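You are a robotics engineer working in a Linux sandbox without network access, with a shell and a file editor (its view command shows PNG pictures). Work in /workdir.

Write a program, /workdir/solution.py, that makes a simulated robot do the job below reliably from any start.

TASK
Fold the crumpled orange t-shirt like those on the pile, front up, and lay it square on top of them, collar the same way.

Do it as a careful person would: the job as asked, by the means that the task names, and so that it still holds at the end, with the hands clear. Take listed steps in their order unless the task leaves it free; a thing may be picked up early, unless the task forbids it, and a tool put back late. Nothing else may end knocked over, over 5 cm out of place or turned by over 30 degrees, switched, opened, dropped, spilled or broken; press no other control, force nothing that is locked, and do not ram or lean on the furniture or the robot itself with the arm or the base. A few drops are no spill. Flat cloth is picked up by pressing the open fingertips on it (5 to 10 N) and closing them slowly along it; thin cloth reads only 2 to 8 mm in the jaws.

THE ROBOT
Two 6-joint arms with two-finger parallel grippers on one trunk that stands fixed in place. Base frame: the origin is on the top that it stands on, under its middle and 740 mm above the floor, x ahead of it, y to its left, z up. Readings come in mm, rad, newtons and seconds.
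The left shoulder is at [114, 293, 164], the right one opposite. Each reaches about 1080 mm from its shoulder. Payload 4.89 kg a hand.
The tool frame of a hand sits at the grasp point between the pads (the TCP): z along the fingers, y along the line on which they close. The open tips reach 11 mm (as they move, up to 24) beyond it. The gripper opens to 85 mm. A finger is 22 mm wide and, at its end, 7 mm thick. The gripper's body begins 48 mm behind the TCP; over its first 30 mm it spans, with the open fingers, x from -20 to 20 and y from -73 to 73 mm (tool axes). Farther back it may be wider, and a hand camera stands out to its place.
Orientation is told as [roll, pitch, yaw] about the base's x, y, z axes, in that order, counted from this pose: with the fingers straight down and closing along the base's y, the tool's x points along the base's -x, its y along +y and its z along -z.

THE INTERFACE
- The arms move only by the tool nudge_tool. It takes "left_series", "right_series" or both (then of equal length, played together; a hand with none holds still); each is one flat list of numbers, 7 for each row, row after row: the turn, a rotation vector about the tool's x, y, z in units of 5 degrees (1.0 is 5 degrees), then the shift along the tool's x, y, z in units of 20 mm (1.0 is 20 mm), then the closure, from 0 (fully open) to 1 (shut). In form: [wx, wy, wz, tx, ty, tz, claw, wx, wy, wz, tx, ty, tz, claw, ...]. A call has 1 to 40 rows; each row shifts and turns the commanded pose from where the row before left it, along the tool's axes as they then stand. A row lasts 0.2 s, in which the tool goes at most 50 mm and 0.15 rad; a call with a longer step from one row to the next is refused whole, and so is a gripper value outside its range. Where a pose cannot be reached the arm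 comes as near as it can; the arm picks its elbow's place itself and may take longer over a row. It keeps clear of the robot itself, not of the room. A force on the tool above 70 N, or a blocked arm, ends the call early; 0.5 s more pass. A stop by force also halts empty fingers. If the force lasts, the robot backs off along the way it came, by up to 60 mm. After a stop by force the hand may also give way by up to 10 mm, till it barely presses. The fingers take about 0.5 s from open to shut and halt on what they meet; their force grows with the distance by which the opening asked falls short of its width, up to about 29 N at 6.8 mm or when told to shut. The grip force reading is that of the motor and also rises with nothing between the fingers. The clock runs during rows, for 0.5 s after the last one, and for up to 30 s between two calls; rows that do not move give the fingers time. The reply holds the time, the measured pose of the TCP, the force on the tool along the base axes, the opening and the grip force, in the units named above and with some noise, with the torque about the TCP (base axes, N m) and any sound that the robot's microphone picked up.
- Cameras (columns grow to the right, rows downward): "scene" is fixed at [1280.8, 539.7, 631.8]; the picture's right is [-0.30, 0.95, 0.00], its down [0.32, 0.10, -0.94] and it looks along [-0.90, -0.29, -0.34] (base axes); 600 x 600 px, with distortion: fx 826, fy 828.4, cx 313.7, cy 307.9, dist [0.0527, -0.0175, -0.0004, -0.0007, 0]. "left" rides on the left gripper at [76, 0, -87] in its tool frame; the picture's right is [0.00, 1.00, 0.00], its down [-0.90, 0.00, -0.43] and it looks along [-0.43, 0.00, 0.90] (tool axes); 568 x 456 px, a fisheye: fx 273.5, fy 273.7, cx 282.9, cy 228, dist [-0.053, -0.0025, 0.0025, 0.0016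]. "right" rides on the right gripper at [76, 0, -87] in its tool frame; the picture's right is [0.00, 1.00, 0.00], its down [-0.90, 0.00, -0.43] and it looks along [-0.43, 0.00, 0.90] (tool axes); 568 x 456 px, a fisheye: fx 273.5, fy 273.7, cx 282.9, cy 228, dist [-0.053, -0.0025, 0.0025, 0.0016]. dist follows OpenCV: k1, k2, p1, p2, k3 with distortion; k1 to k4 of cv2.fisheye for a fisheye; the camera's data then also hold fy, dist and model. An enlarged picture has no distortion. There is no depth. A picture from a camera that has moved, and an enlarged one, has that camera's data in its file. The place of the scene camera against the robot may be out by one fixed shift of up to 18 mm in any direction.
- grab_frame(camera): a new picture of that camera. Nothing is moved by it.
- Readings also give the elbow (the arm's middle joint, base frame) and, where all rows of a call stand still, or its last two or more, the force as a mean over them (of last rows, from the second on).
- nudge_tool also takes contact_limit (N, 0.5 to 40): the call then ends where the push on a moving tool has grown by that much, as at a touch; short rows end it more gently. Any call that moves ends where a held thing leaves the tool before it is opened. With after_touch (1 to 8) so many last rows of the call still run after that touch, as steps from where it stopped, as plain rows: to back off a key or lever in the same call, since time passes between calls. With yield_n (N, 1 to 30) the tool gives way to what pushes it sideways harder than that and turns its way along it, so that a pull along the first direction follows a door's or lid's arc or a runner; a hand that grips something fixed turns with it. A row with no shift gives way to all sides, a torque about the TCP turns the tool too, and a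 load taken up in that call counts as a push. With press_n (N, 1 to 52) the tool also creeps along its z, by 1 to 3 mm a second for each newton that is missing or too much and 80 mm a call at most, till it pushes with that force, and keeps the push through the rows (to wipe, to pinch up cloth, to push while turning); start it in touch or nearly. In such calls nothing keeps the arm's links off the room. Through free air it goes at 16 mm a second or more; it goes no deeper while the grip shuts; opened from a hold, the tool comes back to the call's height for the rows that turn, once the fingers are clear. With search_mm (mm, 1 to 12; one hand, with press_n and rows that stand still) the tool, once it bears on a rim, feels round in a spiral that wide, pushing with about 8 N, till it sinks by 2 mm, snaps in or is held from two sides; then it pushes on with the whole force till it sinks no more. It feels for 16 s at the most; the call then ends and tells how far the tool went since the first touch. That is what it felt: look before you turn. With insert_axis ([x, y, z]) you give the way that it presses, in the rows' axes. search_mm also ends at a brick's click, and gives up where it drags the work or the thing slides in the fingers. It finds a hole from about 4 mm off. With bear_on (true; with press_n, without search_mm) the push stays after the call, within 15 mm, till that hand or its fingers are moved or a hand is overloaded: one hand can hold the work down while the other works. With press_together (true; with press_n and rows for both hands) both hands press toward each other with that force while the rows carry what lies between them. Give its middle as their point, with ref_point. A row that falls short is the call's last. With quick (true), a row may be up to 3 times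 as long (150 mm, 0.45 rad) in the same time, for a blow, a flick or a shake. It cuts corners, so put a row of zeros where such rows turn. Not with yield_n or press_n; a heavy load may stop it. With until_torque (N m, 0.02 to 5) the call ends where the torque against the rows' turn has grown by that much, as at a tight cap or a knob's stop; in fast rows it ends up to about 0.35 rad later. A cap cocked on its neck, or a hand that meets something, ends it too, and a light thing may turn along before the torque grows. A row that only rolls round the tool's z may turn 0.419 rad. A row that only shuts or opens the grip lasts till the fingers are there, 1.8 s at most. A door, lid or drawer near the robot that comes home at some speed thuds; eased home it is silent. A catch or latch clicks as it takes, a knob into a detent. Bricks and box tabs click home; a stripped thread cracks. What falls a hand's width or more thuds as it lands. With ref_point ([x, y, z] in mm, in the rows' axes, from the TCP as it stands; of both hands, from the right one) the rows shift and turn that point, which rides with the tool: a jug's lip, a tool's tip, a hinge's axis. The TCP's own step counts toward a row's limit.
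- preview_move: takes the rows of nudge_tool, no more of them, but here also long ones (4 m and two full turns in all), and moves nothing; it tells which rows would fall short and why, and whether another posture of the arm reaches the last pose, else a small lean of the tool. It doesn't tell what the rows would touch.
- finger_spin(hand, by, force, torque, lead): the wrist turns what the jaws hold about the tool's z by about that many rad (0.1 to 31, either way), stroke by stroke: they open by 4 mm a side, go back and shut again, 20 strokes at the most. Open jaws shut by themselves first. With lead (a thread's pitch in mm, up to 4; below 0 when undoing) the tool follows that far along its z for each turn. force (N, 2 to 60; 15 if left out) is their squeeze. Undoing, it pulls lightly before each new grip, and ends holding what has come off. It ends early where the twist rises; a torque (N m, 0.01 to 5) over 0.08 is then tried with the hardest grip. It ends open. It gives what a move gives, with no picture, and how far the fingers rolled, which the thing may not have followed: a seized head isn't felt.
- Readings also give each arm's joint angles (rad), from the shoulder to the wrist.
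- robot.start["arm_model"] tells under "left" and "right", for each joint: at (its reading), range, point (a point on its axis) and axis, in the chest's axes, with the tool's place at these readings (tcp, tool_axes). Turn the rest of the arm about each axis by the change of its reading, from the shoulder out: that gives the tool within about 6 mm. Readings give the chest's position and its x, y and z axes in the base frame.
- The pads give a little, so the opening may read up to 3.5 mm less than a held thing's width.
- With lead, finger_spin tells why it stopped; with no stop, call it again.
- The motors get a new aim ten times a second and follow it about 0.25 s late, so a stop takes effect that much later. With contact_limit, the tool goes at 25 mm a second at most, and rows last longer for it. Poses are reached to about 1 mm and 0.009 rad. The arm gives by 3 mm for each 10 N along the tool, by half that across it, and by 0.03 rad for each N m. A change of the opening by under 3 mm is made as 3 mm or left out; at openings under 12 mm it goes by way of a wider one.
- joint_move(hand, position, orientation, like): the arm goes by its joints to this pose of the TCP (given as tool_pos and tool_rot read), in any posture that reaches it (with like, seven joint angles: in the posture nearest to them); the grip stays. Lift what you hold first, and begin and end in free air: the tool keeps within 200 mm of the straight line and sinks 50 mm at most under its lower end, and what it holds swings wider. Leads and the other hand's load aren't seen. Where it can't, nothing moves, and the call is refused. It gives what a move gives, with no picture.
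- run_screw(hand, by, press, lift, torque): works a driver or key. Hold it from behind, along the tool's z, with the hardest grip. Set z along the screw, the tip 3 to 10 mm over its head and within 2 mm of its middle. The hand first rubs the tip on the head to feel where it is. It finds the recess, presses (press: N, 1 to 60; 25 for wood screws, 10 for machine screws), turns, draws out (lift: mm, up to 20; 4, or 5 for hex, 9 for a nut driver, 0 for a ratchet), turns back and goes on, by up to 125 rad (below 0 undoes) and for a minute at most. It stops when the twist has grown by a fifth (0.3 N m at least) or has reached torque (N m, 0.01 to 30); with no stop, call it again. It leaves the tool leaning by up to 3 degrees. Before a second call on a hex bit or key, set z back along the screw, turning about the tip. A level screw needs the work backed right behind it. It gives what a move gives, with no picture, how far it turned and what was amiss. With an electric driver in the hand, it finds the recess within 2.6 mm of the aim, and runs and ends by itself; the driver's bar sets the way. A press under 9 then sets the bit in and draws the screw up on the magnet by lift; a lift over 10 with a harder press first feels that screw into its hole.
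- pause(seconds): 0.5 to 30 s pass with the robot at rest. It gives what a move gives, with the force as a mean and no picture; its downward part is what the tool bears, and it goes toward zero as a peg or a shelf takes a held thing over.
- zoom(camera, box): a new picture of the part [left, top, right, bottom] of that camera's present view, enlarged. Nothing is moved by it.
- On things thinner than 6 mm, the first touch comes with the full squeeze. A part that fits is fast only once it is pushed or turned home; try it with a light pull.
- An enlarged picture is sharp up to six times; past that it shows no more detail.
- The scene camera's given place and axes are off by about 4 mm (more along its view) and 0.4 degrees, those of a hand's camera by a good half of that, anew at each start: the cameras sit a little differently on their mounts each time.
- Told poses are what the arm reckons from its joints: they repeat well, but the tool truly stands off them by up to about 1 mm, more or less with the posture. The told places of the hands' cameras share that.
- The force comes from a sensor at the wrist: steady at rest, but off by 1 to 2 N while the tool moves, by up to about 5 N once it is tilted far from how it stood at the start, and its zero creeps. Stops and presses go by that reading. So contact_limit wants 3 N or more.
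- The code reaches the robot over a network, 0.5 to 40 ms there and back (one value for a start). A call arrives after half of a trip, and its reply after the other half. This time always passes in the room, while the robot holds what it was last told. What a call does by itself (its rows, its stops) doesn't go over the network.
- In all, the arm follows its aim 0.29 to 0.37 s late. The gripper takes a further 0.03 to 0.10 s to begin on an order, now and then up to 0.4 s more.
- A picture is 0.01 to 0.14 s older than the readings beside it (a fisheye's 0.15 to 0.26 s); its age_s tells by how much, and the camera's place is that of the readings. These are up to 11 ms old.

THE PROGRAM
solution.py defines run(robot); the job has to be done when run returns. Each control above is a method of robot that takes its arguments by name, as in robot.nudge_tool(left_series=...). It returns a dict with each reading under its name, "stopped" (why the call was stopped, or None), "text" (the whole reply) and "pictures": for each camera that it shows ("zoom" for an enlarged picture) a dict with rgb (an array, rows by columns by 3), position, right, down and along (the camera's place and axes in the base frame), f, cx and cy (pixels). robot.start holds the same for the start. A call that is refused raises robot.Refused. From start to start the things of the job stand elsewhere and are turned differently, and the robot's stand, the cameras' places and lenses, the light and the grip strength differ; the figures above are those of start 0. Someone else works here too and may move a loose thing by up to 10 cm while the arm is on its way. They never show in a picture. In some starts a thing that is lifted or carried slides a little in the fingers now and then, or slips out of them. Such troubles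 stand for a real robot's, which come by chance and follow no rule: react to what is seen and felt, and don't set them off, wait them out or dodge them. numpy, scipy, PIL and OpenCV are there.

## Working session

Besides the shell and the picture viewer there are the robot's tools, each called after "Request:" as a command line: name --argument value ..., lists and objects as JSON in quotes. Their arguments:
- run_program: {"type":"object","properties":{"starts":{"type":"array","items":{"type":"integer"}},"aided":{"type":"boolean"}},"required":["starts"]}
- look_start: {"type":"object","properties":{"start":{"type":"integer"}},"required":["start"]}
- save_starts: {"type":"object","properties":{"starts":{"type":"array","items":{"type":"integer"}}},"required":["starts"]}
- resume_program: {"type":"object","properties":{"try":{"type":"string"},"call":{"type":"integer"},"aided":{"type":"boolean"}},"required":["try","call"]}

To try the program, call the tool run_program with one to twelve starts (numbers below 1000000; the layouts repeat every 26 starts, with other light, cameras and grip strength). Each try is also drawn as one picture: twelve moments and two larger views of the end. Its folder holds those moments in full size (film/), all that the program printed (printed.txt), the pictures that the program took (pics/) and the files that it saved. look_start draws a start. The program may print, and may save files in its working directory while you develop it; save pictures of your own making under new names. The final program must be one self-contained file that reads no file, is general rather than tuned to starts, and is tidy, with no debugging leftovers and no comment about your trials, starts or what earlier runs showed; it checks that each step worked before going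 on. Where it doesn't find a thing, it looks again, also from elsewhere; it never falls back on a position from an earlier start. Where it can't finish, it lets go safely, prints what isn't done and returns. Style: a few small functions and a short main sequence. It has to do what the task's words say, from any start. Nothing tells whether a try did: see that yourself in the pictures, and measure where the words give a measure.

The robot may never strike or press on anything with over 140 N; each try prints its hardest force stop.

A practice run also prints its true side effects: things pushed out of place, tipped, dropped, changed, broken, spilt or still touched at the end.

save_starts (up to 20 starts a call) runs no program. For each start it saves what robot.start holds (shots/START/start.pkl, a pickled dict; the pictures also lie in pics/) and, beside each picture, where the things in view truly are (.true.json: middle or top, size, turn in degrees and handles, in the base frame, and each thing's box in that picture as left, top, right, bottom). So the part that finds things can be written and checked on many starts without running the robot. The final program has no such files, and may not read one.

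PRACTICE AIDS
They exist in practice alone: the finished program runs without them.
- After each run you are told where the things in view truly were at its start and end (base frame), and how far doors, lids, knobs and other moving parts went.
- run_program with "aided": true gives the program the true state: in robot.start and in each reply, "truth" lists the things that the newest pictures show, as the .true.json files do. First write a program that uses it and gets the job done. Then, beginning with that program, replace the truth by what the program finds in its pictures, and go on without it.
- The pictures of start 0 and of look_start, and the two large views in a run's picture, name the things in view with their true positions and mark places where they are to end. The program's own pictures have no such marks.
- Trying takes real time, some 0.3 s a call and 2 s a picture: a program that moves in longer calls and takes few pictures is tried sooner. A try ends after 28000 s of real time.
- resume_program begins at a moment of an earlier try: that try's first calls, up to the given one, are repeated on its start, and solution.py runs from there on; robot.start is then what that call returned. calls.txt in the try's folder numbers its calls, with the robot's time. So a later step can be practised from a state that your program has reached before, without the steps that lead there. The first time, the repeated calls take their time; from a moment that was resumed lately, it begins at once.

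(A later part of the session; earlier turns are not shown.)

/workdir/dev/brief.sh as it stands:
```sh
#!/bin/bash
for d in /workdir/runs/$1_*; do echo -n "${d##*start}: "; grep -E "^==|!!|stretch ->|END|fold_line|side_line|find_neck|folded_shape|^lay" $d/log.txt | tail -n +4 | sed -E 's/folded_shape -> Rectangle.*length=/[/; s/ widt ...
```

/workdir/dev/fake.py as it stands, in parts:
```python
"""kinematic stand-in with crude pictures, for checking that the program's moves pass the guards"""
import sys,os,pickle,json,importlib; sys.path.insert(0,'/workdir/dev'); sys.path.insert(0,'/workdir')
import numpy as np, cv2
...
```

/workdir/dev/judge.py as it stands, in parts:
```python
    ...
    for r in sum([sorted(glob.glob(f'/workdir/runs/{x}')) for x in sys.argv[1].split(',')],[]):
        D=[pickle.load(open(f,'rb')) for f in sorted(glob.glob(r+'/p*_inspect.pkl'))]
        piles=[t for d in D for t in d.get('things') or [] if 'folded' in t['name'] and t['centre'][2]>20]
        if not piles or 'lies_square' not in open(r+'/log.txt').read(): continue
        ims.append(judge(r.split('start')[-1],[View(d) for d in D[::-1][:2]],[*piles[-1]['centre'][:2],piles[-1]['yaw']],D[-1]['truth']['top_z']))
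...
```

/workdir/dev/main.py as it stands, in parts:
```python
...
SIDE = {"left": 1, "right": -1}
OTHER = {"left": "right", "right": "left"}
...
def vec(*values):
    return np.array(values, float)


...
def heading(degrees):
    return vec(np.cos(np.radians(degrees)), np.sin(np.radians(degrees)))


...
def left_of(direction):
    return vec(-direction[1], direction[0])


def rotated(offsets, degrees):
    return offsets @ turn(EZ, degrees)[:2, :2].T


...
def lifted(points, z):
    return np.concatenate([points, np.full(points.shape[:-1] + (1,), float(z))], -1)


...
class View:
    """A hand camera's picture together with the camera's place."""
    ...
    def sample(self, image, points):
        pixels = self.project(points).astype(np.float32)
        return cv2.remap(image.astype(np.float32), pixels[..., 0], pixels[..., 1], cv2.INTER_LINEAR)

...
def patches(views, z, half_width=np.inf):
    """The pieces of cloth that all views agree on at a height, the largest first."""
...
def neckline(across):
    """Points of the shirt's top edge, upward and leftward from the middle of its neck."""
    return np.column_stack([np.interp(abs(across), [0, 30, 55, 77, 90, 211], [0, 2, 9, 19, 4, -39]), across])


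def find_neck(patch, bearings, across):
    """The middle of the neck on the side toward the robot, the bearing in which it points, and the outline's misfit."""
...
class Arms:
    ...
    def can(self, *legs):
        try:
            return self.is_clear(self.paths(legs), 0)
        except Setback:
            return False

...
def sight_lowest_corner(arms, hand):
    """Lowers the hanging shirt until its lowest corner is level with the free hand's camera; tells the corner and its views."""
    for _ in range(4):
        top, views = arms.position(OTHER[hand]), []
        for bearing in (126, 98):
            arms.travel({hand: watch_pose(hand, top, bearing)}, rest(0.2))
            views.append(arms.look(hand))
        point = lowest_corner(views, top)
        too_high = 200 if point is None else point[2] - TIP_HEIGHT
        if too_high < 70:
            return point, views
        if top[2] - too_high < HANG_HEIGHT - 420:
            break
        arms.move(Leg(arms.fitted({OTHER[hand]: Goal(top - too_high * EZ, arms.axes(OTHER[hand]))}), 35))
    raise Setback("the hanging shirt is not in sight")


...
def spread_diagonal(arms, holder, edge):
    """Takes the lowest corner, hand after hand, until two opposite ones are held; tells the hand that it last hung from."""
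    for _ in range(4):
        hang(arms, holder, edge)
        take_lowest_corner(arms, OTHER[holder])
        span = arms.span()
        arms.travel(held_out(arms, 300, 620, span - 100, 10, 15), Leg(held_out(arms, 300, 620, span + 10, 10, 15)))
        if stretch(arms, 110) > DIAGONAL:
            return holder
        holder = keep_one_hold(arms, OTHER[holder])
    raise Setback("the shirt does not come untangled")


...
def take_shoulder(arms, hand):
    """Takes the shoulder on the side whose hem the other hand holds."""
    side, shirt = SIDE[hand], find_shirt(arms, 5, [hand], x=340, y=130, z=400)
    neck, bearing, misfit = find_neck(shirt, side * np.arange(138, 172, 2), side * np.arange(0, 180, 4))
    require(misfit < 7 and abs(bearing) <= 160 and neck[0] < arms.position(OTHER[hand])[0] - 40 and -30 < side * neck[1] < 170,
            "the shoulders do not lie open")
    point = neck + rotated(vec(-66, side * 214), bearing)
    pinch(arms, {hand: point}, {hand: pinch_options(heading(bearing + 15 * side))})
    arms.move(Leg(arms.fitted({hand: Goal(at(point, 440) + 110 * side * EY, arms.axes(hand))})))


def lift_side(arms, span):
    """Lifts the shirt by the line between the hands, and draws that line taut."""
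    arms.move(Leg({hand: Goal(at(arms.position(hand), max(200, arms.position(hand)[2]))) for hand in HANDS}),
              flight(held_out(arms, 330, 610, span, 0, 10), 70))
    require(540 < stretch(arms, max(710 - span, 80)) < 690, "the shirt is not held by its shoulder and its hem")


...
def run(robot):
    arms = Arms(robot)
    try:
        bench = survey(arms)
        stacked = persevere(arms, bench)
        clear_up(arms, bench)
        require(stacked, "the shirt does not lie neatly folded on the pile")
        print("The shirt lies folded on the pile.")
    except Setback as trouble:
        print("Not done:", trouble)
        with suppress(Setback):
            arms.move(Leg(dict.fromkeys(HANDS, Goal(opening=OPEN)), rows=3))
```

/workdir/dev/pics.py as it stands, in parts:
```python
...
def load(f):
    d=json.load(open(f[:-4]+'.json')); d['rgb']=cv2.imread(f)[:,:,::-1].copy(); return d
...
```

View /workdir/view/b.png

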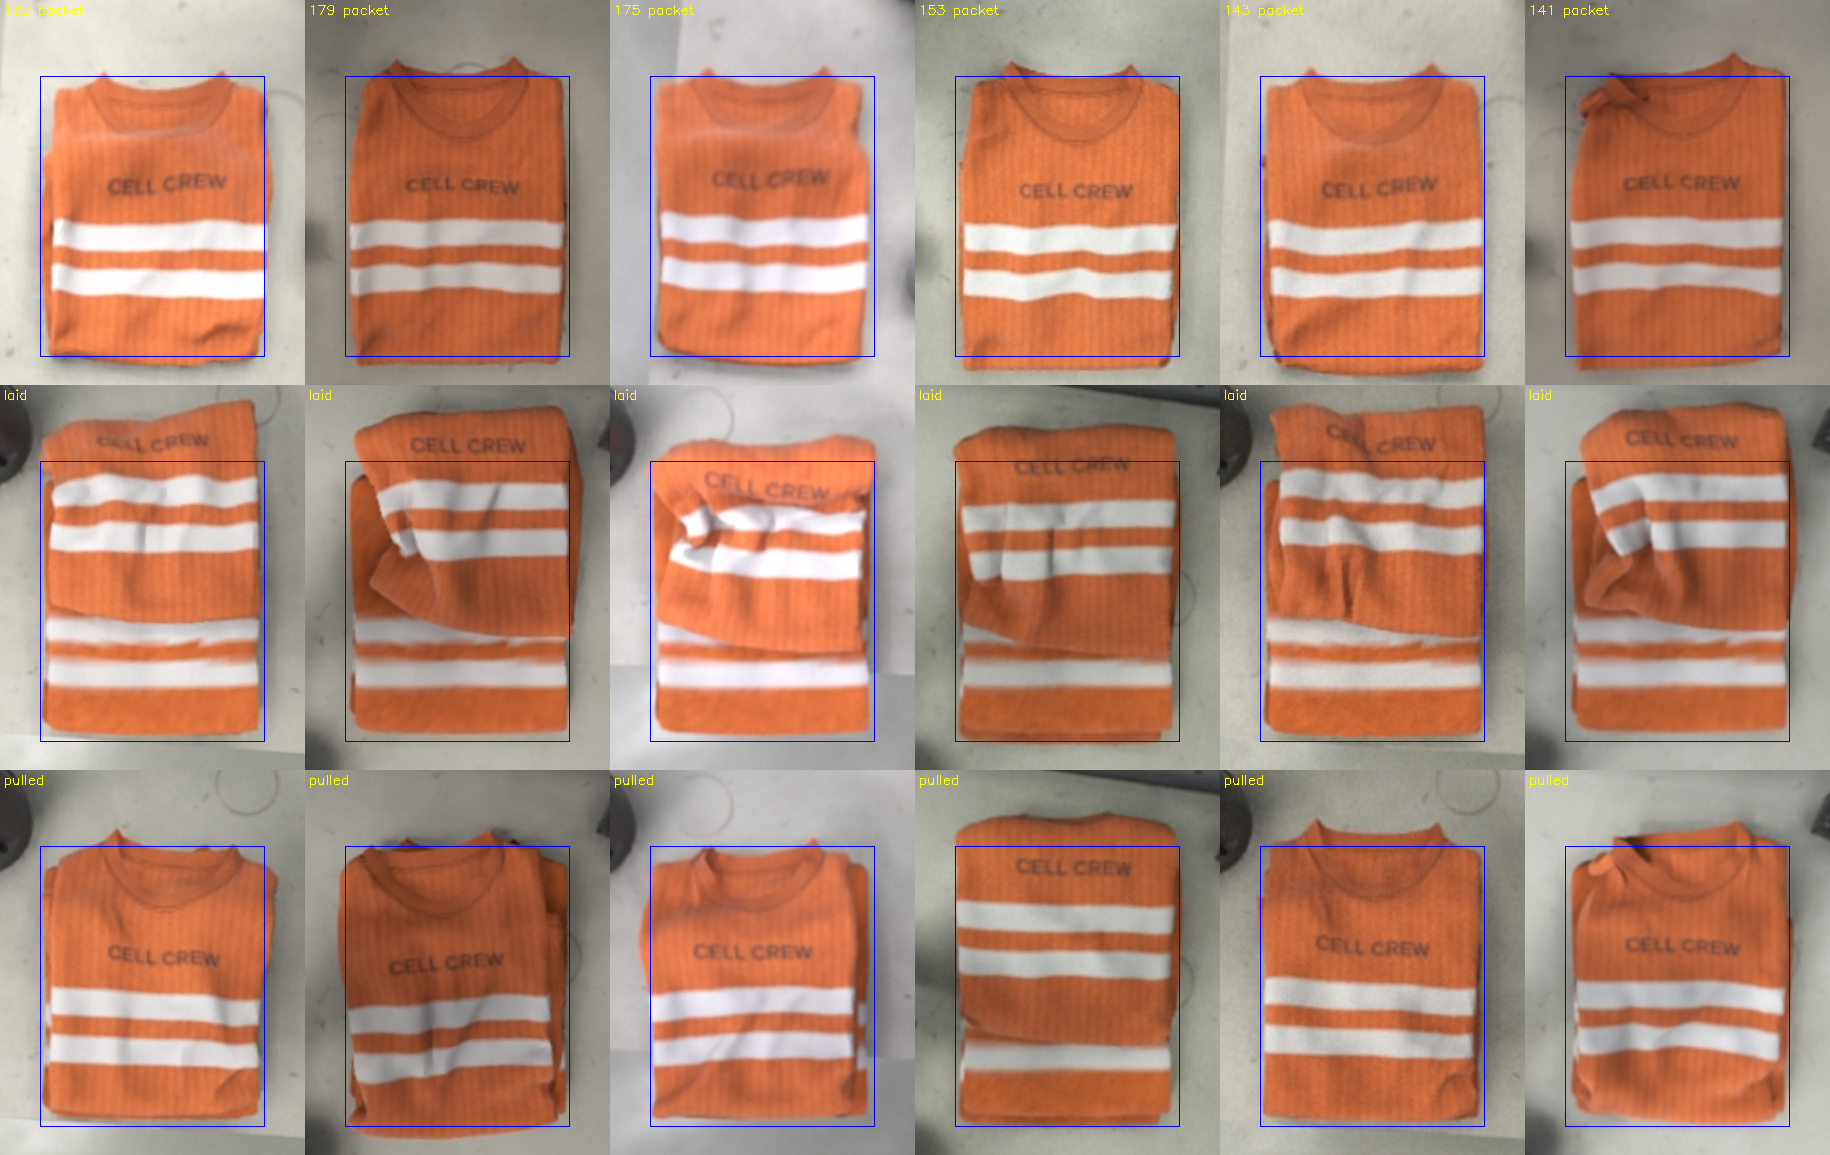

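```bash
cd /workdir && cat > dev/stripez.py <<'E'
import sys,glob,pickle,os,re; sys.path.insert(0,'/workdir/dev')
from main import *
np.set_printoptions(suppress=True,precision=0,linewidth=200)
def edge(v,o,c,lat,z):
    a=np.arange(-160,0,.5); P=lifted(o+a[:,None]*c+lat*left_of(c),z)[None]
    w=v.sample(~v.orange,P)[0]>.5; i=np.argmax(~w); w[:i]=False
    w=ndi.binary_opening(w,np.ones(30)); return a[w.argmax()]
for k in (132,135,138,141,143,147,149,175,179):
    r=f'/workdir/runs/029_start{k}'
    D=[pickle.load(open(f,'rb')) for f in sorted(glob.glob(r+'/p*_inspect.pkl')) if 'zoom' not in f]
    p=[t for d in D for t in d['things'] if 'folded' in t['name'] and t['centre'][2]>20][-1]; c=heading(p['yaw']+90); o=vec(*p['centre'][:2])
    A,B=View(D[0]),View(D[-1]); out=[]; s=np.sign(o[1]*left_of(c)[1])
    for lat in (-86*s,86*s):
        Z=np.arange(30,100,2.); d=[edge(A,o,c,lat,z)-edge(B,o,c,lat,z) for z in Z]; m,b=np.polyfit(Z,d,1); z=-b/m
        out+=[f'z {z:.0f} edge {edge(B,o,c,lat,np.clip(z,45,80)):.0f} (at 62: {edge(B,o,c,lat,62):.0f})']
    log=open(r+'/log.txt').read(); pu=re.findall(r'pile_under -> Rectangle\(centre=\(\[ *([-\d.]+) *, *([-\d.]+)',log[:log.index('== pull_straight')])[-1]
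    d=pickle.load(open(sorted(glob.glob(r+'/p*_pull_straight.pkl'))[0],'rb')); q=[t for t in d['things'] if 'folded' in t['name'] and t['centre'][2]>20][-1]
    print(k,'inner',out[0],'| outer',out[1],'| neck',round((vec(*D[-1]['truth']['neck'][:2])-o)@c),'| est centre',round((vec(*map(float,pu))-q['centre'][:2])@c))
    f=sorted(glob.glob(r+'/p*_push_pile.pkl'))[0]; d=pickle.load(open(f,'rb')); q=[t for t in d['things'] if 'folded' in t['name'] and t['centre'][2]>20][-1]
    print('     pile own edge',edge(View(d),vec(*q['centre'][:2]),heading(q['yaw']+90),0,39), re.findall(r'length=([\d.]+)',log)[-1])
E
python dev/stripez.py; cat dev/fake.py
```

```text
132 inner z 64 edge -104 (at 62: -104) | outer z 72 edge -111 (at 62: -113) | neck 163 | est centre 2
     pile own edge -117.5 353.5
135 inner z 66 edge -118 (at 62: -118) | outer z 62 edge -110 (at 62: -110) | neck 163 | est centre -2
     pile own edge -120.0 348.0
138 inner z 57 edge -94 (at 62: -94) | outer z 71 edge -93 (at 62: -94) | neck 161 | est centre 7
     pile own edge -116.0 351.9
141 inner z 81 edge -80 (at 62: -86) | outer z 63 edge -90 (at 62: -90) | neck 185 | est centre 6
     pile own edge -119.0 357.6
143 inner z 73 edge -95 (at 62: -97) | outer z 65 edge -100 (at 62: -100) | neck 184 | est centre 2
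     pile own edge -120.0 353.7
147 inner z 62 edge -106 (at 62: -106) | outer z 63 edge -100 (at 62: -100) | neck 159 | est centre 6
     pile own edge -117.0 353.7
149 inner z 56 edge -102 (at 62: -101) | outer z 61 edge -98 (at 62: -98) | neck 157 | est centre 3
     pile own edge -119.5 352.0
175 inner z 53 edge -103 (at 62: -102) | outer z 56 edge -100 (at 62: -100) | neck 158 | est centre 4
     pile own edge -117.5 352.3
179 inner z 68 edge -117 (at 62: -119) | outer z 63 edge -104 (at 62: -104) | neck 164 | est centre 6
     pile own edge -117.0 363.4
"""kinematic stand-in with crude pictures, for checking that the program's moves pass the guards"""
import sys,os,pickle,json,importlib; sys.path.insert(0,'/workdir/dev'); sys.path.insert(0,'/workdir')
import numpy as np, cv2
from scipy.spatial.transform import Rotation as Rot
from lib0 import Cam,unit,vec,R0
HANDS=('left','right'); norm=np.linalg.norm
def edge_of(k):
    k%=26; return 685 if k in(11,23) else 315 if k==4 else 365 if k==19 else 410 if k in(0,6,8,12,14,15,18,22,25) else 465
HALF=np.array([(0,19),(30,17),(55,10),(77,0),(90,15),(211,58),(370,170),(285,290),(237,280),(237,672)],float); SH=np.vstack([HALF,HALF[:0:-1]*[-1,1]])
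def rect(u,a,b): return np.array([(-u,a),(u,a),(u,b),(-u,b)],float)
def stripes(u): return [rect(u,217,249),rect(u,271,304)]
class Fake:
    Refused=ValueError
    def __init__(s,k,S):
        j=k if os.path.exists(f'/workdir/shots/{k}') else k%26
        s.start=pickle.load(open(f'/workdir/shots/{j}/start.pkl','rb')); s.heap=json.load(open(f'/workdir/shots/{j}/pics/000_scene.true.json'))['things'][0]
        s.st=dict(s.start); s.st['text']=''; s.S=S; s.E=edge_of(k); s.Y=724 if k%26 in(0,6,8,12,14,15,18,22,25,1,4,5) else 674; s.Y=-675 if s.E>600 else s.Y; s.px=133 if s.E>600 else s.E-201; s.laid=False; s.rays={}; s.last=None; s.stage=None; s.lays=0; s.opened=0; s.collar='right'; s.rng=np.random.default_rng(k); s.off=s.rng.uniform([50,-35,675],[110,35,752])-[0,0,float(os.environ.get('SHORT',0))]
    def pose(s,h): return np.array(s.st[h+'_tool_pos']),Rot.from_euler('xyz',s.st[h+'_tool_rot']).as_matrix()@R0
    def sync(s):
        if s.stage!=s.S._spy.stage: s.stage=s.S._spy.stage; s.opened=0; s.lays+=s.stage=='lay_open'; s.laid|=s.stage=='lay_on_pile'
    def nudge_tool(s,**a):
        s.sync(); st=s.st=dict(s.st); hs=[h for h in HANDS if h+'_series' in a]; rows={h:np.reshape(a[h+'_series'],(-1,7)) for h in hs}; n=len(rows[hs[0]]); assert n<=40
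        lim=(150,.45) if a.get('quick') else (50,.15)
        for i in range(n):
            if 'contact_limit' in a and len(hs)==2 and norm(s.pose('left')[0]-s.pose('right')[0])>{'spread_diagonal':785}.get(s.stage,630): break
            for h in hs:
                p,R=s.pose(h); r=rows[h][i]
                assert norm(r[3:6])*20<=lim[0] and norm(np.radians(r[:3]*5))<=lim[1] and 0<=r[6]<=1,r
                p=p+R@r[3:6]*20; R=R@Rot.from_rotvec(np.radians(r[:3]*5)).as_matrix()
                if s.stage=='push_pile' and p[2]<40: s.px=max(s.px,p[0]+189) if p[0]<s.px else min(s.px,p[0]-189)
                if s.stage=='pull_straight' and p[2]<80: s.laid=False
                if st[h+'_width']==4 and r[6]<.9: s.opened+=1
                st[h+'_tool_pos']=p; st[h+'_tool_rot']=Rot.from_matrix(R@R0).as_euler('xyz'); st[h+'_width']=round(max(4,85*(1-r[6])),1)
        st['time']=round(st['time']+n*.2+.6,1)
        return st
    def zoom(s,**a): return {'pictures':{'zoom':s.start['pictures']['scene']}}
    def pause(s,seconds): s.st['time']+=seconds; return s.st
    def shapes(s):
        E=min(s.E,480); out=[]
        def put(poly,st,o,d,z): d=unit(d); A=np.array([[-d[1],d[0]],d]); out.append((poly@A+o,[x@A+o for x in st],z))
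        d=vec(1 if s.E<600 else -1,.02); o=vec(s.px,s.Y)-177*d
        put(rect(140,0,355),stripes(141),o,d,33)
        if s.laid: put(rect(140,0,295),[x-[0,80] for x in stripes(141)],o-85*d,d,50)
        g=s.stage
        inner=np.clip(E-273,100,120)+8; sh=105
        if g in('survey','pick_up') and max(s.pose(h)[0][2] for h in HANDS)<800: out.append((np.array(s.heap['corners'])[:,:2],[],5))
        t=1 if s.collar=='left' else -1
        if g=='take_shoulder': put(SH,stripes(145),vec(235 if E>350 else 180,40*t),vec(.91,-.42*t),5)
        if g in('lift_by_fold','lift_by_side'): put(np.maximum(SH,[-20,-99])*[t,1],[np.maximum(x,[30,-99])*[t,1] for x in stripes(150)]*(s.lays>(t>0)),vec(min(E,465)-257,340*t),vec(0,-t),5)
        if g in('take_cross_fold','fold_sides'): put(rect(128,0,665),stripes(129),vec(inner+128,t*350),vec(0.01,-t),15)
        elif g=='take_packet': put(np.clip(SH,[-141,0],[141,372]),stripes(142),vec(inner+141,t*(330-sh)),vec(0.01,-t),20)
        return out
    def grab_frame(s,camera):
        s.sync(); d=dict(s.start['pictures'][camera])
        if camera=='scene': return {'pictures':{camera:d}}
        p,R=s.pose(camera); d.update(position=p+R@vec(76,0,-87),right=R[:,1],down=R@unit([-.9,0,-.43]),along=R@unit([-.43,0,.9]))
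        c=Cam(d)
        if camera not in s.rays: s.rays[camera]=c.ray(np.dstack(np.indices(d['rgb'].shape[:2])[::-1]))@c.A.T
        v=s.rays[camera]@c.A; im=np.zeros(v.shape,np.uint8)+150
        def on(z): return (c.p+v*((z-c.p[2])/np.minimum(v[...,2:],-1e-3)))[...,:2]
        if s.E<600: im[on(0)[...,0]<s.E]=180
        for poly,st,z in s.shapes():
            T=np.zeros((2400,2400),np.uint8); cv2.fillPoly(T,[(poly+1200).astype(np.int32)],1)
            for x in st: cv2.fillPoly(T,[(x+1200).astype(np.int32)],2)
            m=cv2.remap(T,np.clip(on(z)+1200,-5,3000).astype(np.float32),None,cv2.INTER_NEAREST); im[m==1]=(220,115,68); im[m==2]=210
        for h in HANDS:
            q=s.pose(h)[0]
            if q[2]>640 and s.stage=='spread_diagonal':
                for t in np.arange(0,400,6.):
                    s.collar=h; z=s.pose(h)[1][:,2]*[1,1,0]; P=q-z*s.off[0]*(1-t/500)+np.cross(z,[0,0,1])*s.off[1]+vec(0,0,t-s.off[2]); cv2.circle(im,tuple(c.project(P).astype(int).tolist()),int((4+min(t*.5,60))*273/norm(P-c.p)),(150,75,45),-1)
        d['rgb']=im; return {'pictures':{camera:d}}
if __name__=='__main__':
    import solution
    for k in sys.argv[1:]:
        importlib.reload(solution)
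        d=f'/tmp/f_start{k}'; os.system(f'rm -rf {d}; mkdir -p {d}'); os.chdir(d); r=Fake(int(k),solution); solution.run(r)
        L=open('log.txt').read().split('\n'); print(k,r.E,r.stage,L[-2],*[l for l in L if '!!' in l or ('Error' in l)][:3])
```

```bash
cd /workdir && for r in runs/027_* runs/028_* runs/029_*; do k=${r##*start}; echo "$(basename $r) L$((k%26)) t=$(tail -1 $r/calls.txt | cut -c1-40) :: $(grep -v '^$' $r/printed.txt | sed 's/Setback: //; s/the shoulders do not lie open/YOKE/; s/The shirt lies folded on the pile./OK/; s/the hanging shirt is not in sight/NOSIGHT/; s/the shirt does not come untangled/TANGLE/; s/the shirt is not held by its shoulder and its hem/SPAN/; s/Not done:.*/FAIL/' | cut -c1-45 | tr '\n' '|')"; done; for k in 132 134 135 138 141 143 145 147 149 153 175 179; do echo "== $k"; grep -E "stretch ->|find_neck ->|!!|== put_down|== pick_up" runs/029_start$k/log.txt | sed 's/  */ /g; s/stretch ->/S/; s/find_neck ->/N/' | cut -c1-50 | tr '\n' ';' | cut -c1-900; echo; done
```

```text
027_start101 L23 t=140 270.9 s nudge_tool :: YOKE|YOKE|a move was stopped: stopped in row 23 (right |Given up: the pile is not back in its place|FAIL|
027_start78 L0 t=97 205.1 s grab_frame :: OK|
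027_start79 L1 t=96 194.2 s grab_frame :: OK|
027_start80 L2 t=133 264.7 s nudge_tool :: forced before take_side|YOKE|a fold did not come out square|YOKE|FAIL|
027_start82 L4 t=142 237.9 s nudge_tool :: YOKE|the shirt's side is not held by its ends|the shirt's side is not held by its ends|the fingers did not catch the hanging corner|the fingers did not catch the hanging corner|Given up: an arm has no room for a move|FAIL|
027_start85 L7 t=123 267.9 s nudge_tool :: forced before draw_pile_near|the shirt's front does not show|FAIL|
027_start86 L8 t=126 248.9 s nudge_tool :: forced before take_cross_fold|YOKE|YOKE|YOKE|YOKE|FAIL|
027_start87 L9 t=184 372.6 s grab_frame :: forced before lies_square|YOKE|a move was stopped: stopped in row 18 (left h|FAIL|
027_start89 L11 t=168 246.1 s nudge_tool :: YOKE|the fingers did not catch the hanging corner|the fingers did not catch the hanging corner|the fingers did not catch the hanging corner|the fingers did not catch the hanging corner|the fingers did not catch the hanging corner|Given up: an arm has no room for a move|FAIL|
027_start90 L12 t=127 250.6 s nudge_tool :: the pile's end does not show|a move was refused: the controller broke the |an arm fell short|NOSIGHT|NOSIGHT|NOSIGHT|NOSIGHT|NOSIGHT|Given up: a move was stopped: stopped in row |FAIL|
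027_start92 L14 t=97 197.7 s grab_frame :: OK|
027_start97 L19 t=96 195.8 s grab_frame :: OK|
028_start104 L0 t=216 470.8 s grab_frame :: the shirt does not lie square on the pile|YOKE|OK|
028_start105 L1 t=88 184.6 s grab_frame :: OK|
028_start107 L3 t=88 183.9 s grab_frame :: OK|
028_start110 L6 t=201 416.4 s grab_frame :: the shirt slipped out of a hand|YOKE|YOKE|a move was stopped: stopped in row 18 (left h|YOKE|YOKE|OK|
028_start114 L10 t=88 187.6 s grab_frame :: OK|
028_start115 L11 t=167 345.2 s grab_frame :: the fingers did not catch the hanging corner|YOKE|YOKE|OK|
028_start118 L14 t=89 195.4 s grab_frame :: OK|
028_start120 L16 t=88 181.5 s grab_frame :: OK|
028_start123 L19 t=218 409.4 s nudge_tool :: a fold did not come out square|YOKE|YOKE|YOKE|YOKE|YOKE|YOKE|YOKE|FAIL|
028_start124 L20 t=88 189.0 s grab_frame :: OK|
028_start126 L22 t=190 403.3 s grab_frame :: SPAN|YOKE|YOKE|OK|
028_start127 L23 t=246 463.8 s nudge_tool :: a fold did not come out square|NOSIGHT|NOSIGHT|the fingers did not catch the hanging corner|NOSIGHT|NOSIGHT|NOSIGHT|YOKE|FAIL|
029_start132 L2 t=101 194.0 s grab_frame :: OK|
029_start134 L4 t=161 289.9 s nudge_tool :: an arm has no room for a move|YOKE|YOKE|YOKE|YOKE|YOKE|FAIL|
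029_start135 L5 t=134 256.1 s grab_frame :: OK|
029_start138 L8 t=144 284.1 s grab_frame :: OK|
029_start141 L11 t=200 371.9 s grab_frame :: a move was stopped: stopped in row 10 (left h|YOKE|OK|
029_start143 L13 t=102 196.3 s grab_frame :: OK|
029_start145 L15 t=158 300.6 s nudge_tool :: a move was stopped: stopped in row 14 (left h|the shirt slipped out of a hand|YOKE|YOKE|SPAN|FAIL|
029_start147 L17 t=101 192.9 s grab_frame :: OK|
029_start149 L19 t=177 349.4 s grab_frame :: YOKE|YOKE|YOKE|YOKE|OK|
029_start153 L23 t=183 335.2 s nudge_tool :: YOKE|YOKE|the shirt does not lie square on the pile|FAIL|
029_start175 L19 t=105 206.3 s grab_frame :: OK|
029_start179 L23 t=114 221.8 s grab_frame :: OK|
== 132
== put_down;== pick_up; S 798.5; N (([228., -76.]), np.int64(-150), (2.1)); S 625.2; S 639.5;== put_down;

== 134
== put_down;== pick_up; S 798.2; N (([148., -18.]), np.int64(-158), (2.9)); !! an arm has no room for a move ('right', 'table; S 823.0; N (([198., -4.]), np.int64(150), (7.0)); !! the shoulders do not lie open; S 835.1; N (([ 220., -184.]), np.int64(-166), (5.9)); !! the shoulders do not lie open; S 814.7; N (([218., 202.]), np.int64(170), (8.0)); !! the shoulders do not lie open; S 811.3; N (([156., 16.]), np.int64(-168), (3.4)); !! the shoulders do not lie open;== put_down;== pick_up; S 623.8; S 796.7; N (([196., 202.]), np.int64(170), (6.5)); !! the shoulders do not lie open;== put_down; !! the shirt does not lie neatly folded on the pi;

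== 135
== put_down;== pick_up; S 796.0; N (([228., -64.]), np.int64(-148), (2.3)); S 628.3; S 640.9; S 661.3; S 600.4; S 638.7;== put_down;

== 138
== put_down;== pick_up; S 787.9; N (([204., -86.]), np.int64(-152), (1.9)); S 626.8; S 653.5; S 668.3; S 604.3; S 638.6;== put_down;

== 141
== put_down;== pick_up; S 679.6; S 811.1; N (([264., 4.]), np.int64(158), (3.4)); S 601.7; S 641.3; !! a move was stopped: stopped in row 10 (left ha;== pick_up; S 726.9; N (([ 286., -286.]), np.int64(-164), (4.8)); !! the shoulders do not lie open; S 802.9; N (([294., 34.]), np.int64(138), (4.0)); S 604.1; S 634.6; S 645.9;== put_down;

== 143
== put_down;== pick_up; S 796.5; N (([220., -94.]), np.int64(-150), (3.0)); S 633.7; S 635.9;== put_down;

== 145
== put_down;== pick_up; S 802.7; N (([234., -36.]), np.int64(-146), (5.3)); S 637.1; S 656.4; !! a move was stopped: stopped in row 14 (left ha; !! the shirt slipped out of a hand;== put_down;== pick_up; S 684.0; S 769.1; N (([272., -36.]), np.int64(-170), (6.2)); !! the shoulders do not lie open; S 779.2; N (([282., 20.]), np.int64(162), (4.1)); !! the shoulders do not lie open; S 767.5; N (([296., 2.]), np.int64(-156), (4.5)); S 454.8; !! the shirt is not held by its shoulder and its ;== put_down; !! the shirt does not lie neatly folded on the pi;

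== 147
== put_down;== pick_up; S 788.8; N (([220., -66.]), np.int64(-152), (2.0)); S 617.0; S 646.4;== put_down;

== 149
== put_down;== pick_up; S 807.4; N (([192., -28.]), np.int64(-164), (4.9)); !! the shoulders do not lie open; S 817.8; N (([316., 226.]), np.int64(154), (3.6)); !! the shoulders do not lie open; S 823.4; N (([264., 38.]), np.int64(-140), (3.5)); !! the shoulders do not lie open; S 831.0; N (([310., 214.]), np.int64(156), (3.2)); !! the shoulders do not lie open; S 830.5; N (([256., -48.]), np.int64(-148), (5.4)); S 599.9; S 648.4;== put_down;

== 153
== put_down;== pick_up; S 799.1; N (([310., 50.]), np.int64(150), (1.9)); !! the shoulders do not lie open; S 845.4; N (([174., -22.]), np.int64(-170), (6.4)); !! the shoulders do not lie open; S 804.6; N (([234., 50.]), np.int64(146), (1.4)); S 612.0; S 624.0; S 646.0;== put_down; !! the shirt does not lie neatly folded on the pi;

== 175
== put_down;== pick_up; S 781.3; N (([214., -64.]), np.int64(-148), (3.5)); S 614.0; S 648.6;== put_down;

== 179
== put_down;== pick_up; S 791.8; N (([274., 74.]), np.int64(154), (1.5)); S 575.8; S 570.5; S 645.4;== put_down;
```

```bash
cd /workdir && cat dev/yoke.py
```

```text
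import sys,glob,pickle; sys.path.insert(0,'/workdir/dev')
from main import *
np.set_printoptions(suppress=True,precision=0,linewidth=200)
ims=[]
for r in sys.argv[1].split(','):
  for f in sorted(glob.glob(f'/workdir/runs/{r}/*take_shoulder.pkl'))[int(sys.argv[2]):]:
    d=pickle.load(open(f,'rb')); t=d['truth']; h='left' if '_left_' in f else 'right'
    print(f.split('/')[-2][4:],f.split('/')[-1][:5],d['tcp'][OTHER[h]][0],'neck',np.array(t['neck']),np.array(t['own_corners']).astype(int).tolist())
    im=cv2.resize(d['rgb'][40:290,:,::-1],None,fx=.7,fy=.7).copy(); cv2.putText(im,f.split('/')[-2][9:]+f.split('/')[-1][:5],(3,14),0,.5,(0,255,255),1); ims.append(im)
while len(ims)%4: ims.append(ims[0]*0)
cv2.imwrite('/workdir/view/a.png',np.vstack([np.hstack(ims[i:i+4]) for i in range(0,len(ims),4)]))
```

```bash
cd /workdir && cat > dev/yoke2.py <<'E'
import sys,glob,pickle; sys.path.insert(0,'/workdir/dev')
from main import *
np.set_printoptions(suppress=True,precision=0,linewidth=200)
ims=[]
for k in sys.argv[2:]:
  for f in sorted(glob.glob(f'/workdir/runs/{sys.argv[1]}_start{k}/*take_shoulder.pkl')):
    d=pickle.load(open(f,'rb')); t=d['truth']; h='left' if '_left_' in f else 'right'; s=SIDE[h]; w=View(d)
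    x,y=np.meshgrid(np.arange(520,60,-1.7),s*np.arange(400,-400,-1.7),indexing='ij'); P=lifted(np.dstack([x,y]),5)
    im=np.dstack([w.sample(w.rgb[...,c],P) for c in (2,1,0)]).astype(np.uint8).copy()
    px=lambda p:(int((400-s*p[1])/1.7),int((520-p[0])/1.7))
    shirt=[p for p in patches([w],5,560) if abs(p.centre[1])<460][0]
    neck,b,m=find_neck(shirt,s*np.arange(138,172,2),s*np.arange(0,180,4))
    for p in neck+rotated(neckline(s*np.arange(0,180,8)),b): cv2.circle(im,px(p),1,(255,255,0),-1)
    cv2.circle(im,px(neck+rotated(vec(-66,s*214),b)),5,(255,255,0),1)
    for n,p in zip(['H1','H2','S2','S1','N'],t['own_corners']+[t['neck']]):
        if p[2]<80: cv2.circle(im,px(p),3,(255,0,0),-1); cv2.putText(im,n,px(p),0,.45,(255,0,0),1)
    cv2.putText(im,f"{k} {f.split('/')[-1][:5]} {neck[0]:.0f} {s*neck[1]:.0f} b{abs(b)} m{m:.1f}",(3,14),0,.5,(0,255,255),1); ims.append(im)
while len(ims)%4: ims.append(ims[0]*0)
cv2.imwrite('/workdir/view/a.png',np.vstack([np.hstack(ims[i:i+4]) for i in range(0,len(ims),4)]))
E
python dev/yoke2.py 029 132 175 179 134 141 145 149 153
```

```text
(no output)
```

View /workdir/view/a.png

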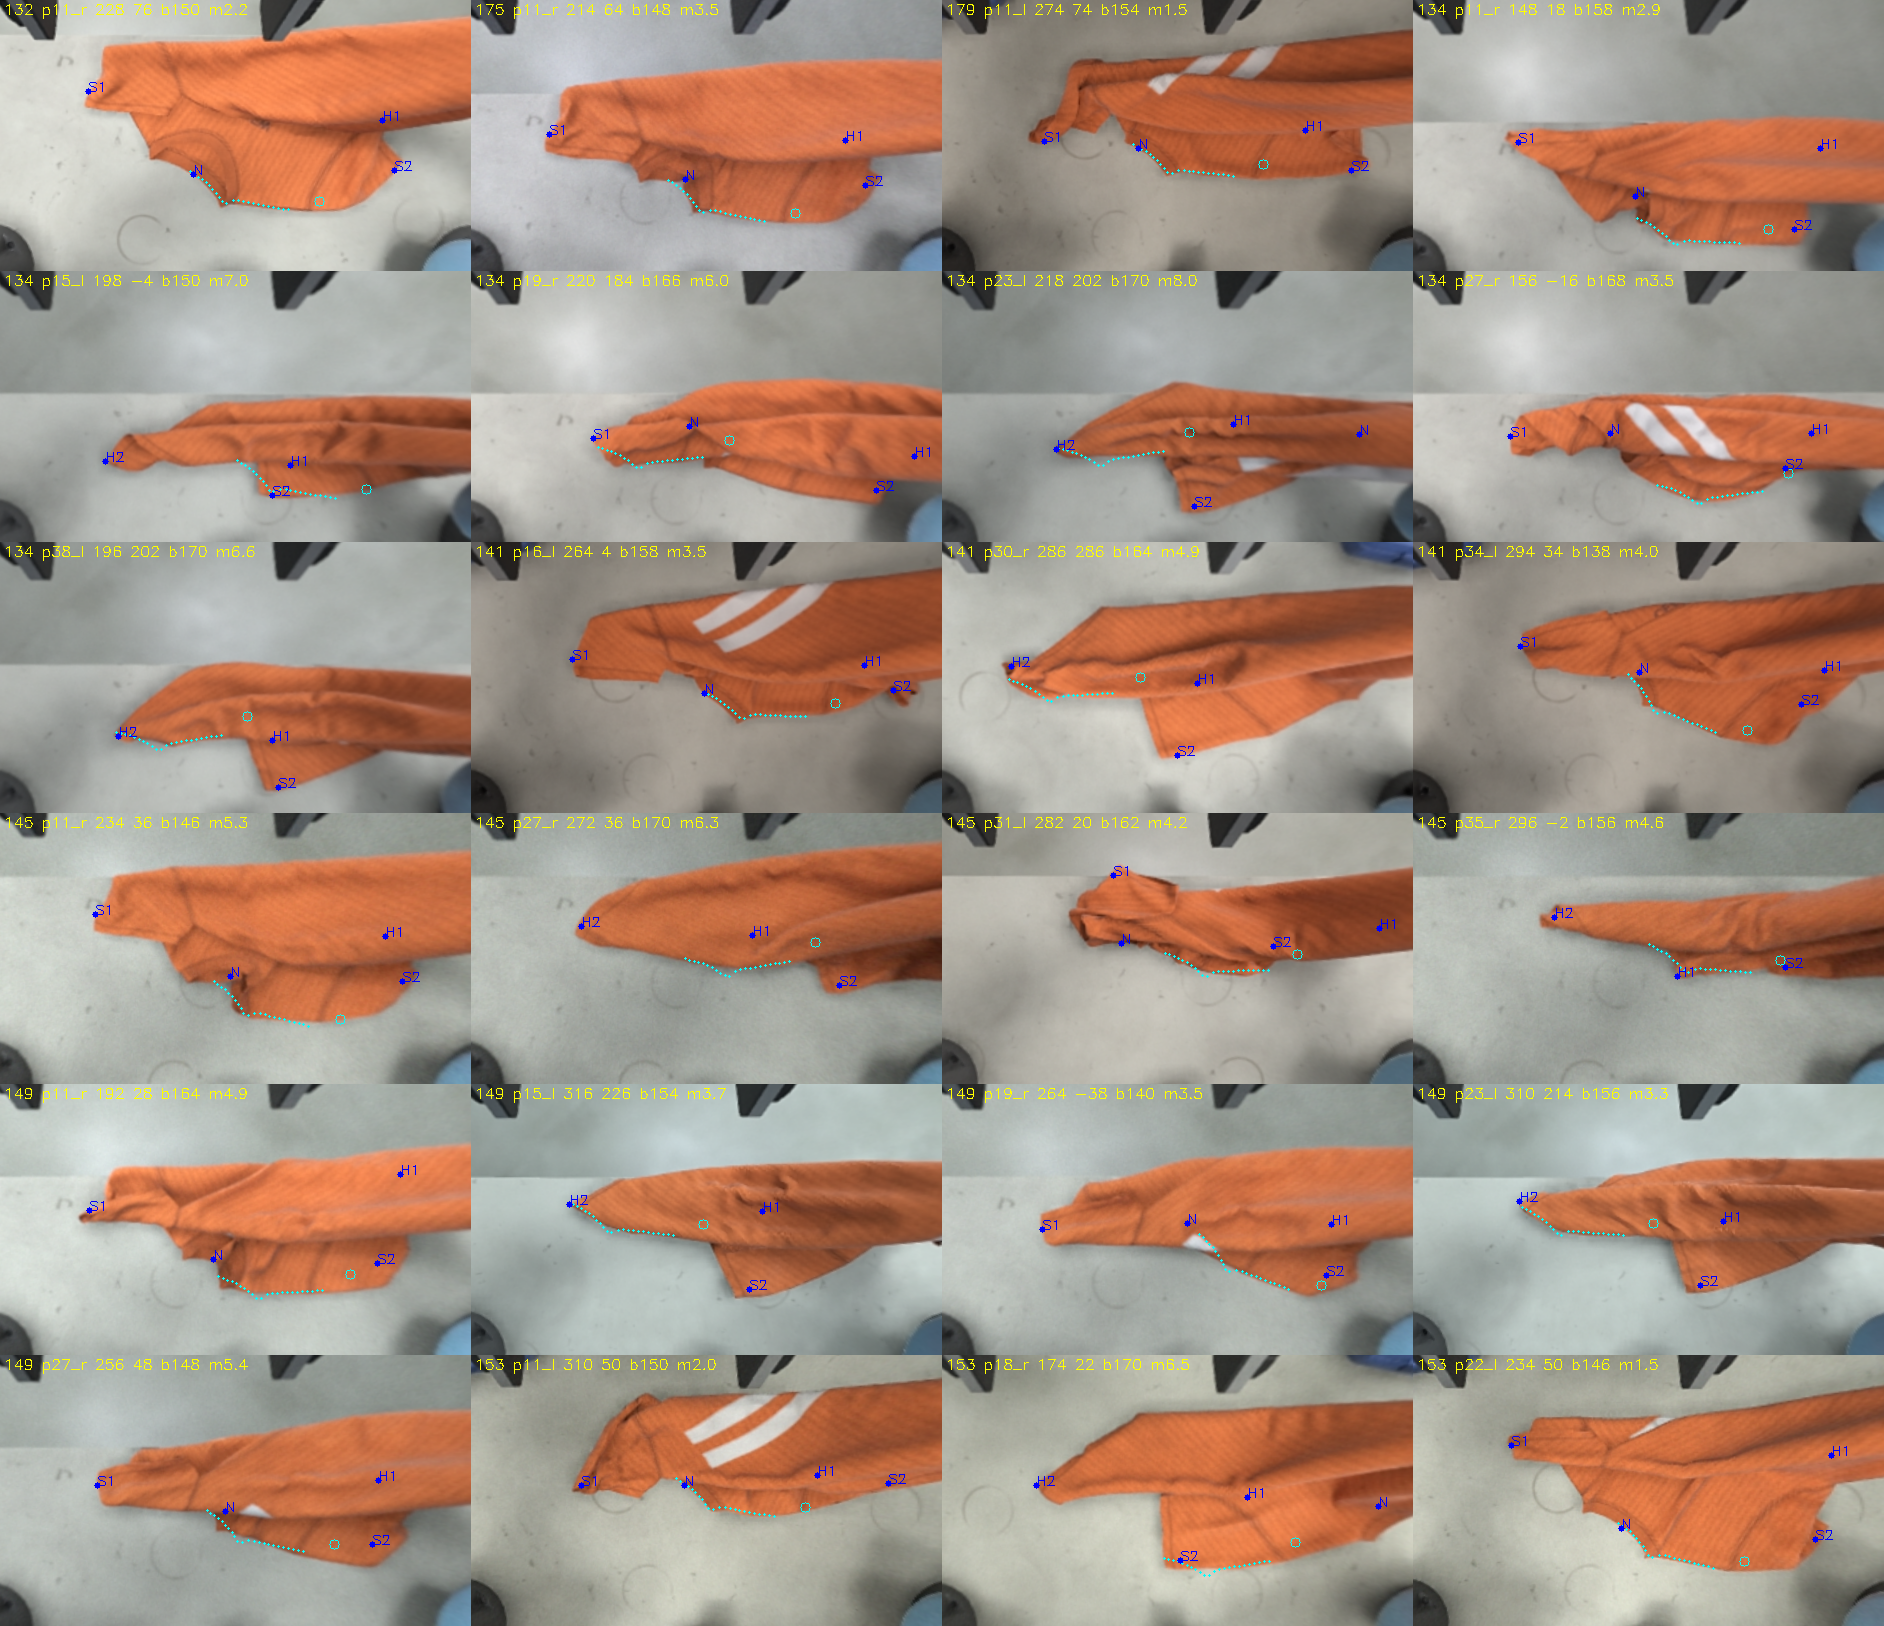

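```bash
cd /workdir && cat > dev/yoke3.py <<'E'
import sys,glob,pickle; sys.path.insert(0,'/workdir/dev')
from main import *
from multiprocessing import Pool
def one(f):
    d=pickle.load(open(f,'rb')); t=d['truth']; h='left' if '_left_' in f else 'right'; s=SIDE[h]; w=View(d)
    try: shirt=[p for p in patches([w],5,560) if abs(p.centre[1])<460][0]
    except IndexError: return None
    neck,b,m=find_neck(shirt,s*np.arange(138,172,2),s*np.arange(0,180,4))
    Y=np.arange(-400,401,10); e=np.array([shirt.points[abs(s*shirt.points[:,1]-y)<5,0].min(initial=999) for y in Y])
    return dict(f=f,s=s,neck=neck*[1,s],b=abs(b),m=m,e=e,point=(neck+rotated(vec(-66,s*214),b))*[1,s],hold=d['tcp'][OTHER[h]][0]*[1,s,1],N=np.array(t['neck'])*[1,s,1] if t else None,tip=(s*shirt.points[:,1]).max())
F=sorted(f for f in glob.glob('/workdir/runs/0*/*take_shoulder.pkl') if int(f.split('/')[-2][:3])>=19 and 'scene' not in f)
R=[r for r in Pool(6).map(one,F) if r]; pickle.dump(R,open('/tmp/yokes.pkl','wb')); print(len(R))
E
time python dev/yoke3.py; cat > /tmp/y4.py <<'E'
import pickle,numpy as np
R=pickle.load(open('/tmp/yokes.pkl','rb')); Y=np.arange(-400,401,10)
def E(r,a,b): return r['e'][(Y>=a)&(Y<=b)]
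rows=[]
for r in R:
    N=r['N']; lab='?' if N is None else 'S' if N[1]>-60 else 'H'
    old=r['m']<7 and r['b']<=160 and r['neck'][0]<r['hold'][0]-40 and -30<r['neck'][1]<170
    f1=E(r,-210,-210)[0]-E(r,-130,80).min(); f2=E(r,-380,-300).max()-E(r,-210,-210)[0]; f3=r['hold'][0]-E(r,-160,-160)[0]
    f4=np.max(E(r,-70,110)-E(r,-90,90))
    rows.append((lab,old,f"{r['f'].split('/')[-2].replace('_start',':'):9s}{r['f'].split('/')[-1][:3]} hy{r['hold'][1]:5.0f} Ny{0 if N is None else N[1]:5.0f} py{r['point'][1]:5.0f} in{r['point'][0]-np.interp(r['point'][1],Y,r['e']):4.0f} m{r['m']:4.1f} b{r['b']} f1{f1:4.0f} f2{f2:4.0f} f3{f3:4.0f} f4{f4:4.0f}"))
for l in sorted(rows): print(l[0],int(l[1]),l[2])
E
python /tmp/y4.py | wc -l; python /tmp/y4.py | grep -v "^S 1"
```

```text
121
121
H 0 019:1013 p24 hy -303 Ny -355 py  -27 in 125 m 2.8 b168 f1  36 f2  82 f3 180 f4  58
H 0 019:26   p31 hy -280 Ny -319 py   -6 in  95 m 3.5 b144 f1  80 f2  74 f3 190 f4  56
H 0 022:1006 p11 hy -311 Ny -113 py -274 in -15 m 8.0 b162 f1  32 f2  46 f3 116 f4 687
H 0 022:1006 p15 hy -317 Ny -350 py  -68 in 132 m 2.4 b144 f1  26 f2  54 f3 168 f4 104
H 0 022:12   p12 hy -309 Ny -174 py -286 in -48 m 5.7 b146 f1   0 f2  56 f3  98 f4 663
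H 0 022:12   p16 hy -310 Ny -330 py   17 in  36 m 2.9 b168 f1  38 f2  82 f3 179 f4  68
H 0 026:56   p11 hy -310 Ny -237 py -355 in  31 m 7.8 b168 f1  -6 f2   6 f3  73 f4   0
H 0 026:56   p15 hy -311 Ny -348 py -266 in  13 m 6.1 b170 f1  16 f2  26 f3 110 f4  48
H 0 027:101  p18 hy -317 Ny -326 py   10 in  77 m 4.5 b166 f1  20 f2  52 f3 179 f4 108
H 0 027:80   p17 hy -316 Ny -361 py -248 in  19 m 7.6 b170 f1  20 f2  48 f3 167 f4 124
H 0 027:80   p33 hy -284 Ny -271 py -149 in 116 m 7.3 b158 f1 -28 f2  40 f3 132 f4 613
H 0 027:86   p19 hy -285 Ny -337 py   42 in  28 m 4.6 b162 f1  64 f2  88 f3 159 f4  68
H 0 027:86   p27 hy -316 Ny -352 py  -90 in 128 m 5.4 b164 f1  54 f2  12 f3 115 f4  40
H 0 027:87   p33 hy -307 Ny -357 py   24 in  34 m 3.9 b170 f1  42 f2  80 f3 179 f4  72
H 0 029:134  p15 hy -313 Ny -326 py -222 in  -1 m 7.0 b150 f1  10 f2  36 f3 112 f4  54
H 0 029:134  p23 hy -311 Ny -310 py  -20 in 136 m 8.0 b170 f1  68 f2  14 f3 107 f4  60
H 0 029:134  p38 hy -302 Ny -311 py  -20 in  54 m 6.6 b170 f1  48 f2  18 f3 126 f4  54
H 0 029:141  p30 hy -271 Ny -288 py   62 in  55 m 4.9 b164 f1  66 f2  72 f3 156 f4  60
H 0 029:145  p27 hy -290 Ny -267 py -186 in  55 m 6.3 b170 f1 -42 f2  24 f3  71 f4   6
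H 0 029:149  p15 hy -311 Ny -329 py    5 in  31 m 3.7 b154 f1  42 f2  58 f3 133 f4  44
H 0 029:149  p23 hy -318 Ny -348 py   -8 in  21 m 3.3 b156 f1  36 f2  52 f3 130 f4  64
H 0 029:153  p18 hy -323 Ny -342 py -200 in  26 m 6.5 b170 f1  20 f2  62 f3 182 f4 118
H 1 027:82   p15 hy -317 Ny -359 py -164 in  11 m 4.8 b156 f1  18 f2  -6 f3 108 f4  20
H 1 029:145  p35 hy -289 Ny -286 py -224 in  22 m 4.6 b156 f1   6 f2  -4 f3  85 f4  38
S 0 019:1013 p15 hy -305 Ny   41 py -259 in  10 m 4.6 b154 f1 -14 f2 138 f3 192 f4 607
S 0 026:75   p11 hy -300 Ny   18 py -182 in  37 m 4.0 b162 f1  -2 f2  52 f3  84 f4  20
S 0 027:82   p19 hy -319 Ny   40 py  -78 in  50 m 7.2 b170 f1  -8 f2  -8 f3  91 f4  16
S 0 027:85   p21 hy -298 Ny  180 py -166 in  26 m 4.8 b164 f1  76 f2  34 f3 131 f4   8
S 0 027:86   p23 hy -310 Ny   -6 py  -26 in  34 m 4.9 b162 f1 -16 f2  84 f3 113 f4  12
S 0 029:134  p19 hy -320 Ny   29 py  -40 in  52 m 6.0 b166 f1 -12 f2  30 f3 113 f4  10
S 0 029:134  p27 hy -310 Ny   65 py -239 in   2 m 3.5 b168 f1  32 f2  24 f3 117 f4  28
S 0 029:145  p31 hy -293 Ny   95 py -204 in   7 m 4.2 b162 f1  24 f2  18 f3  79 f4  14
S 0 029:149  p11 hy -307 Ny   37 py -196 in  26 m 4.9 b164 f1   6 f2 102 f3 148 f4  42
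S 0 029:149  p19 hy -315 Ny  -17 py -244 in  11 m 3.5 b140 f1 -26 f2  98 f3 134 f4  28
S 0 029:153  p11 hy -303 Ny   37 py -168 in   4 m 2.0 b150 f1  20 f2  36 f3  92 f4  22
real	0m11.161s
user	0m19.787s
sys	0m1.882s
```

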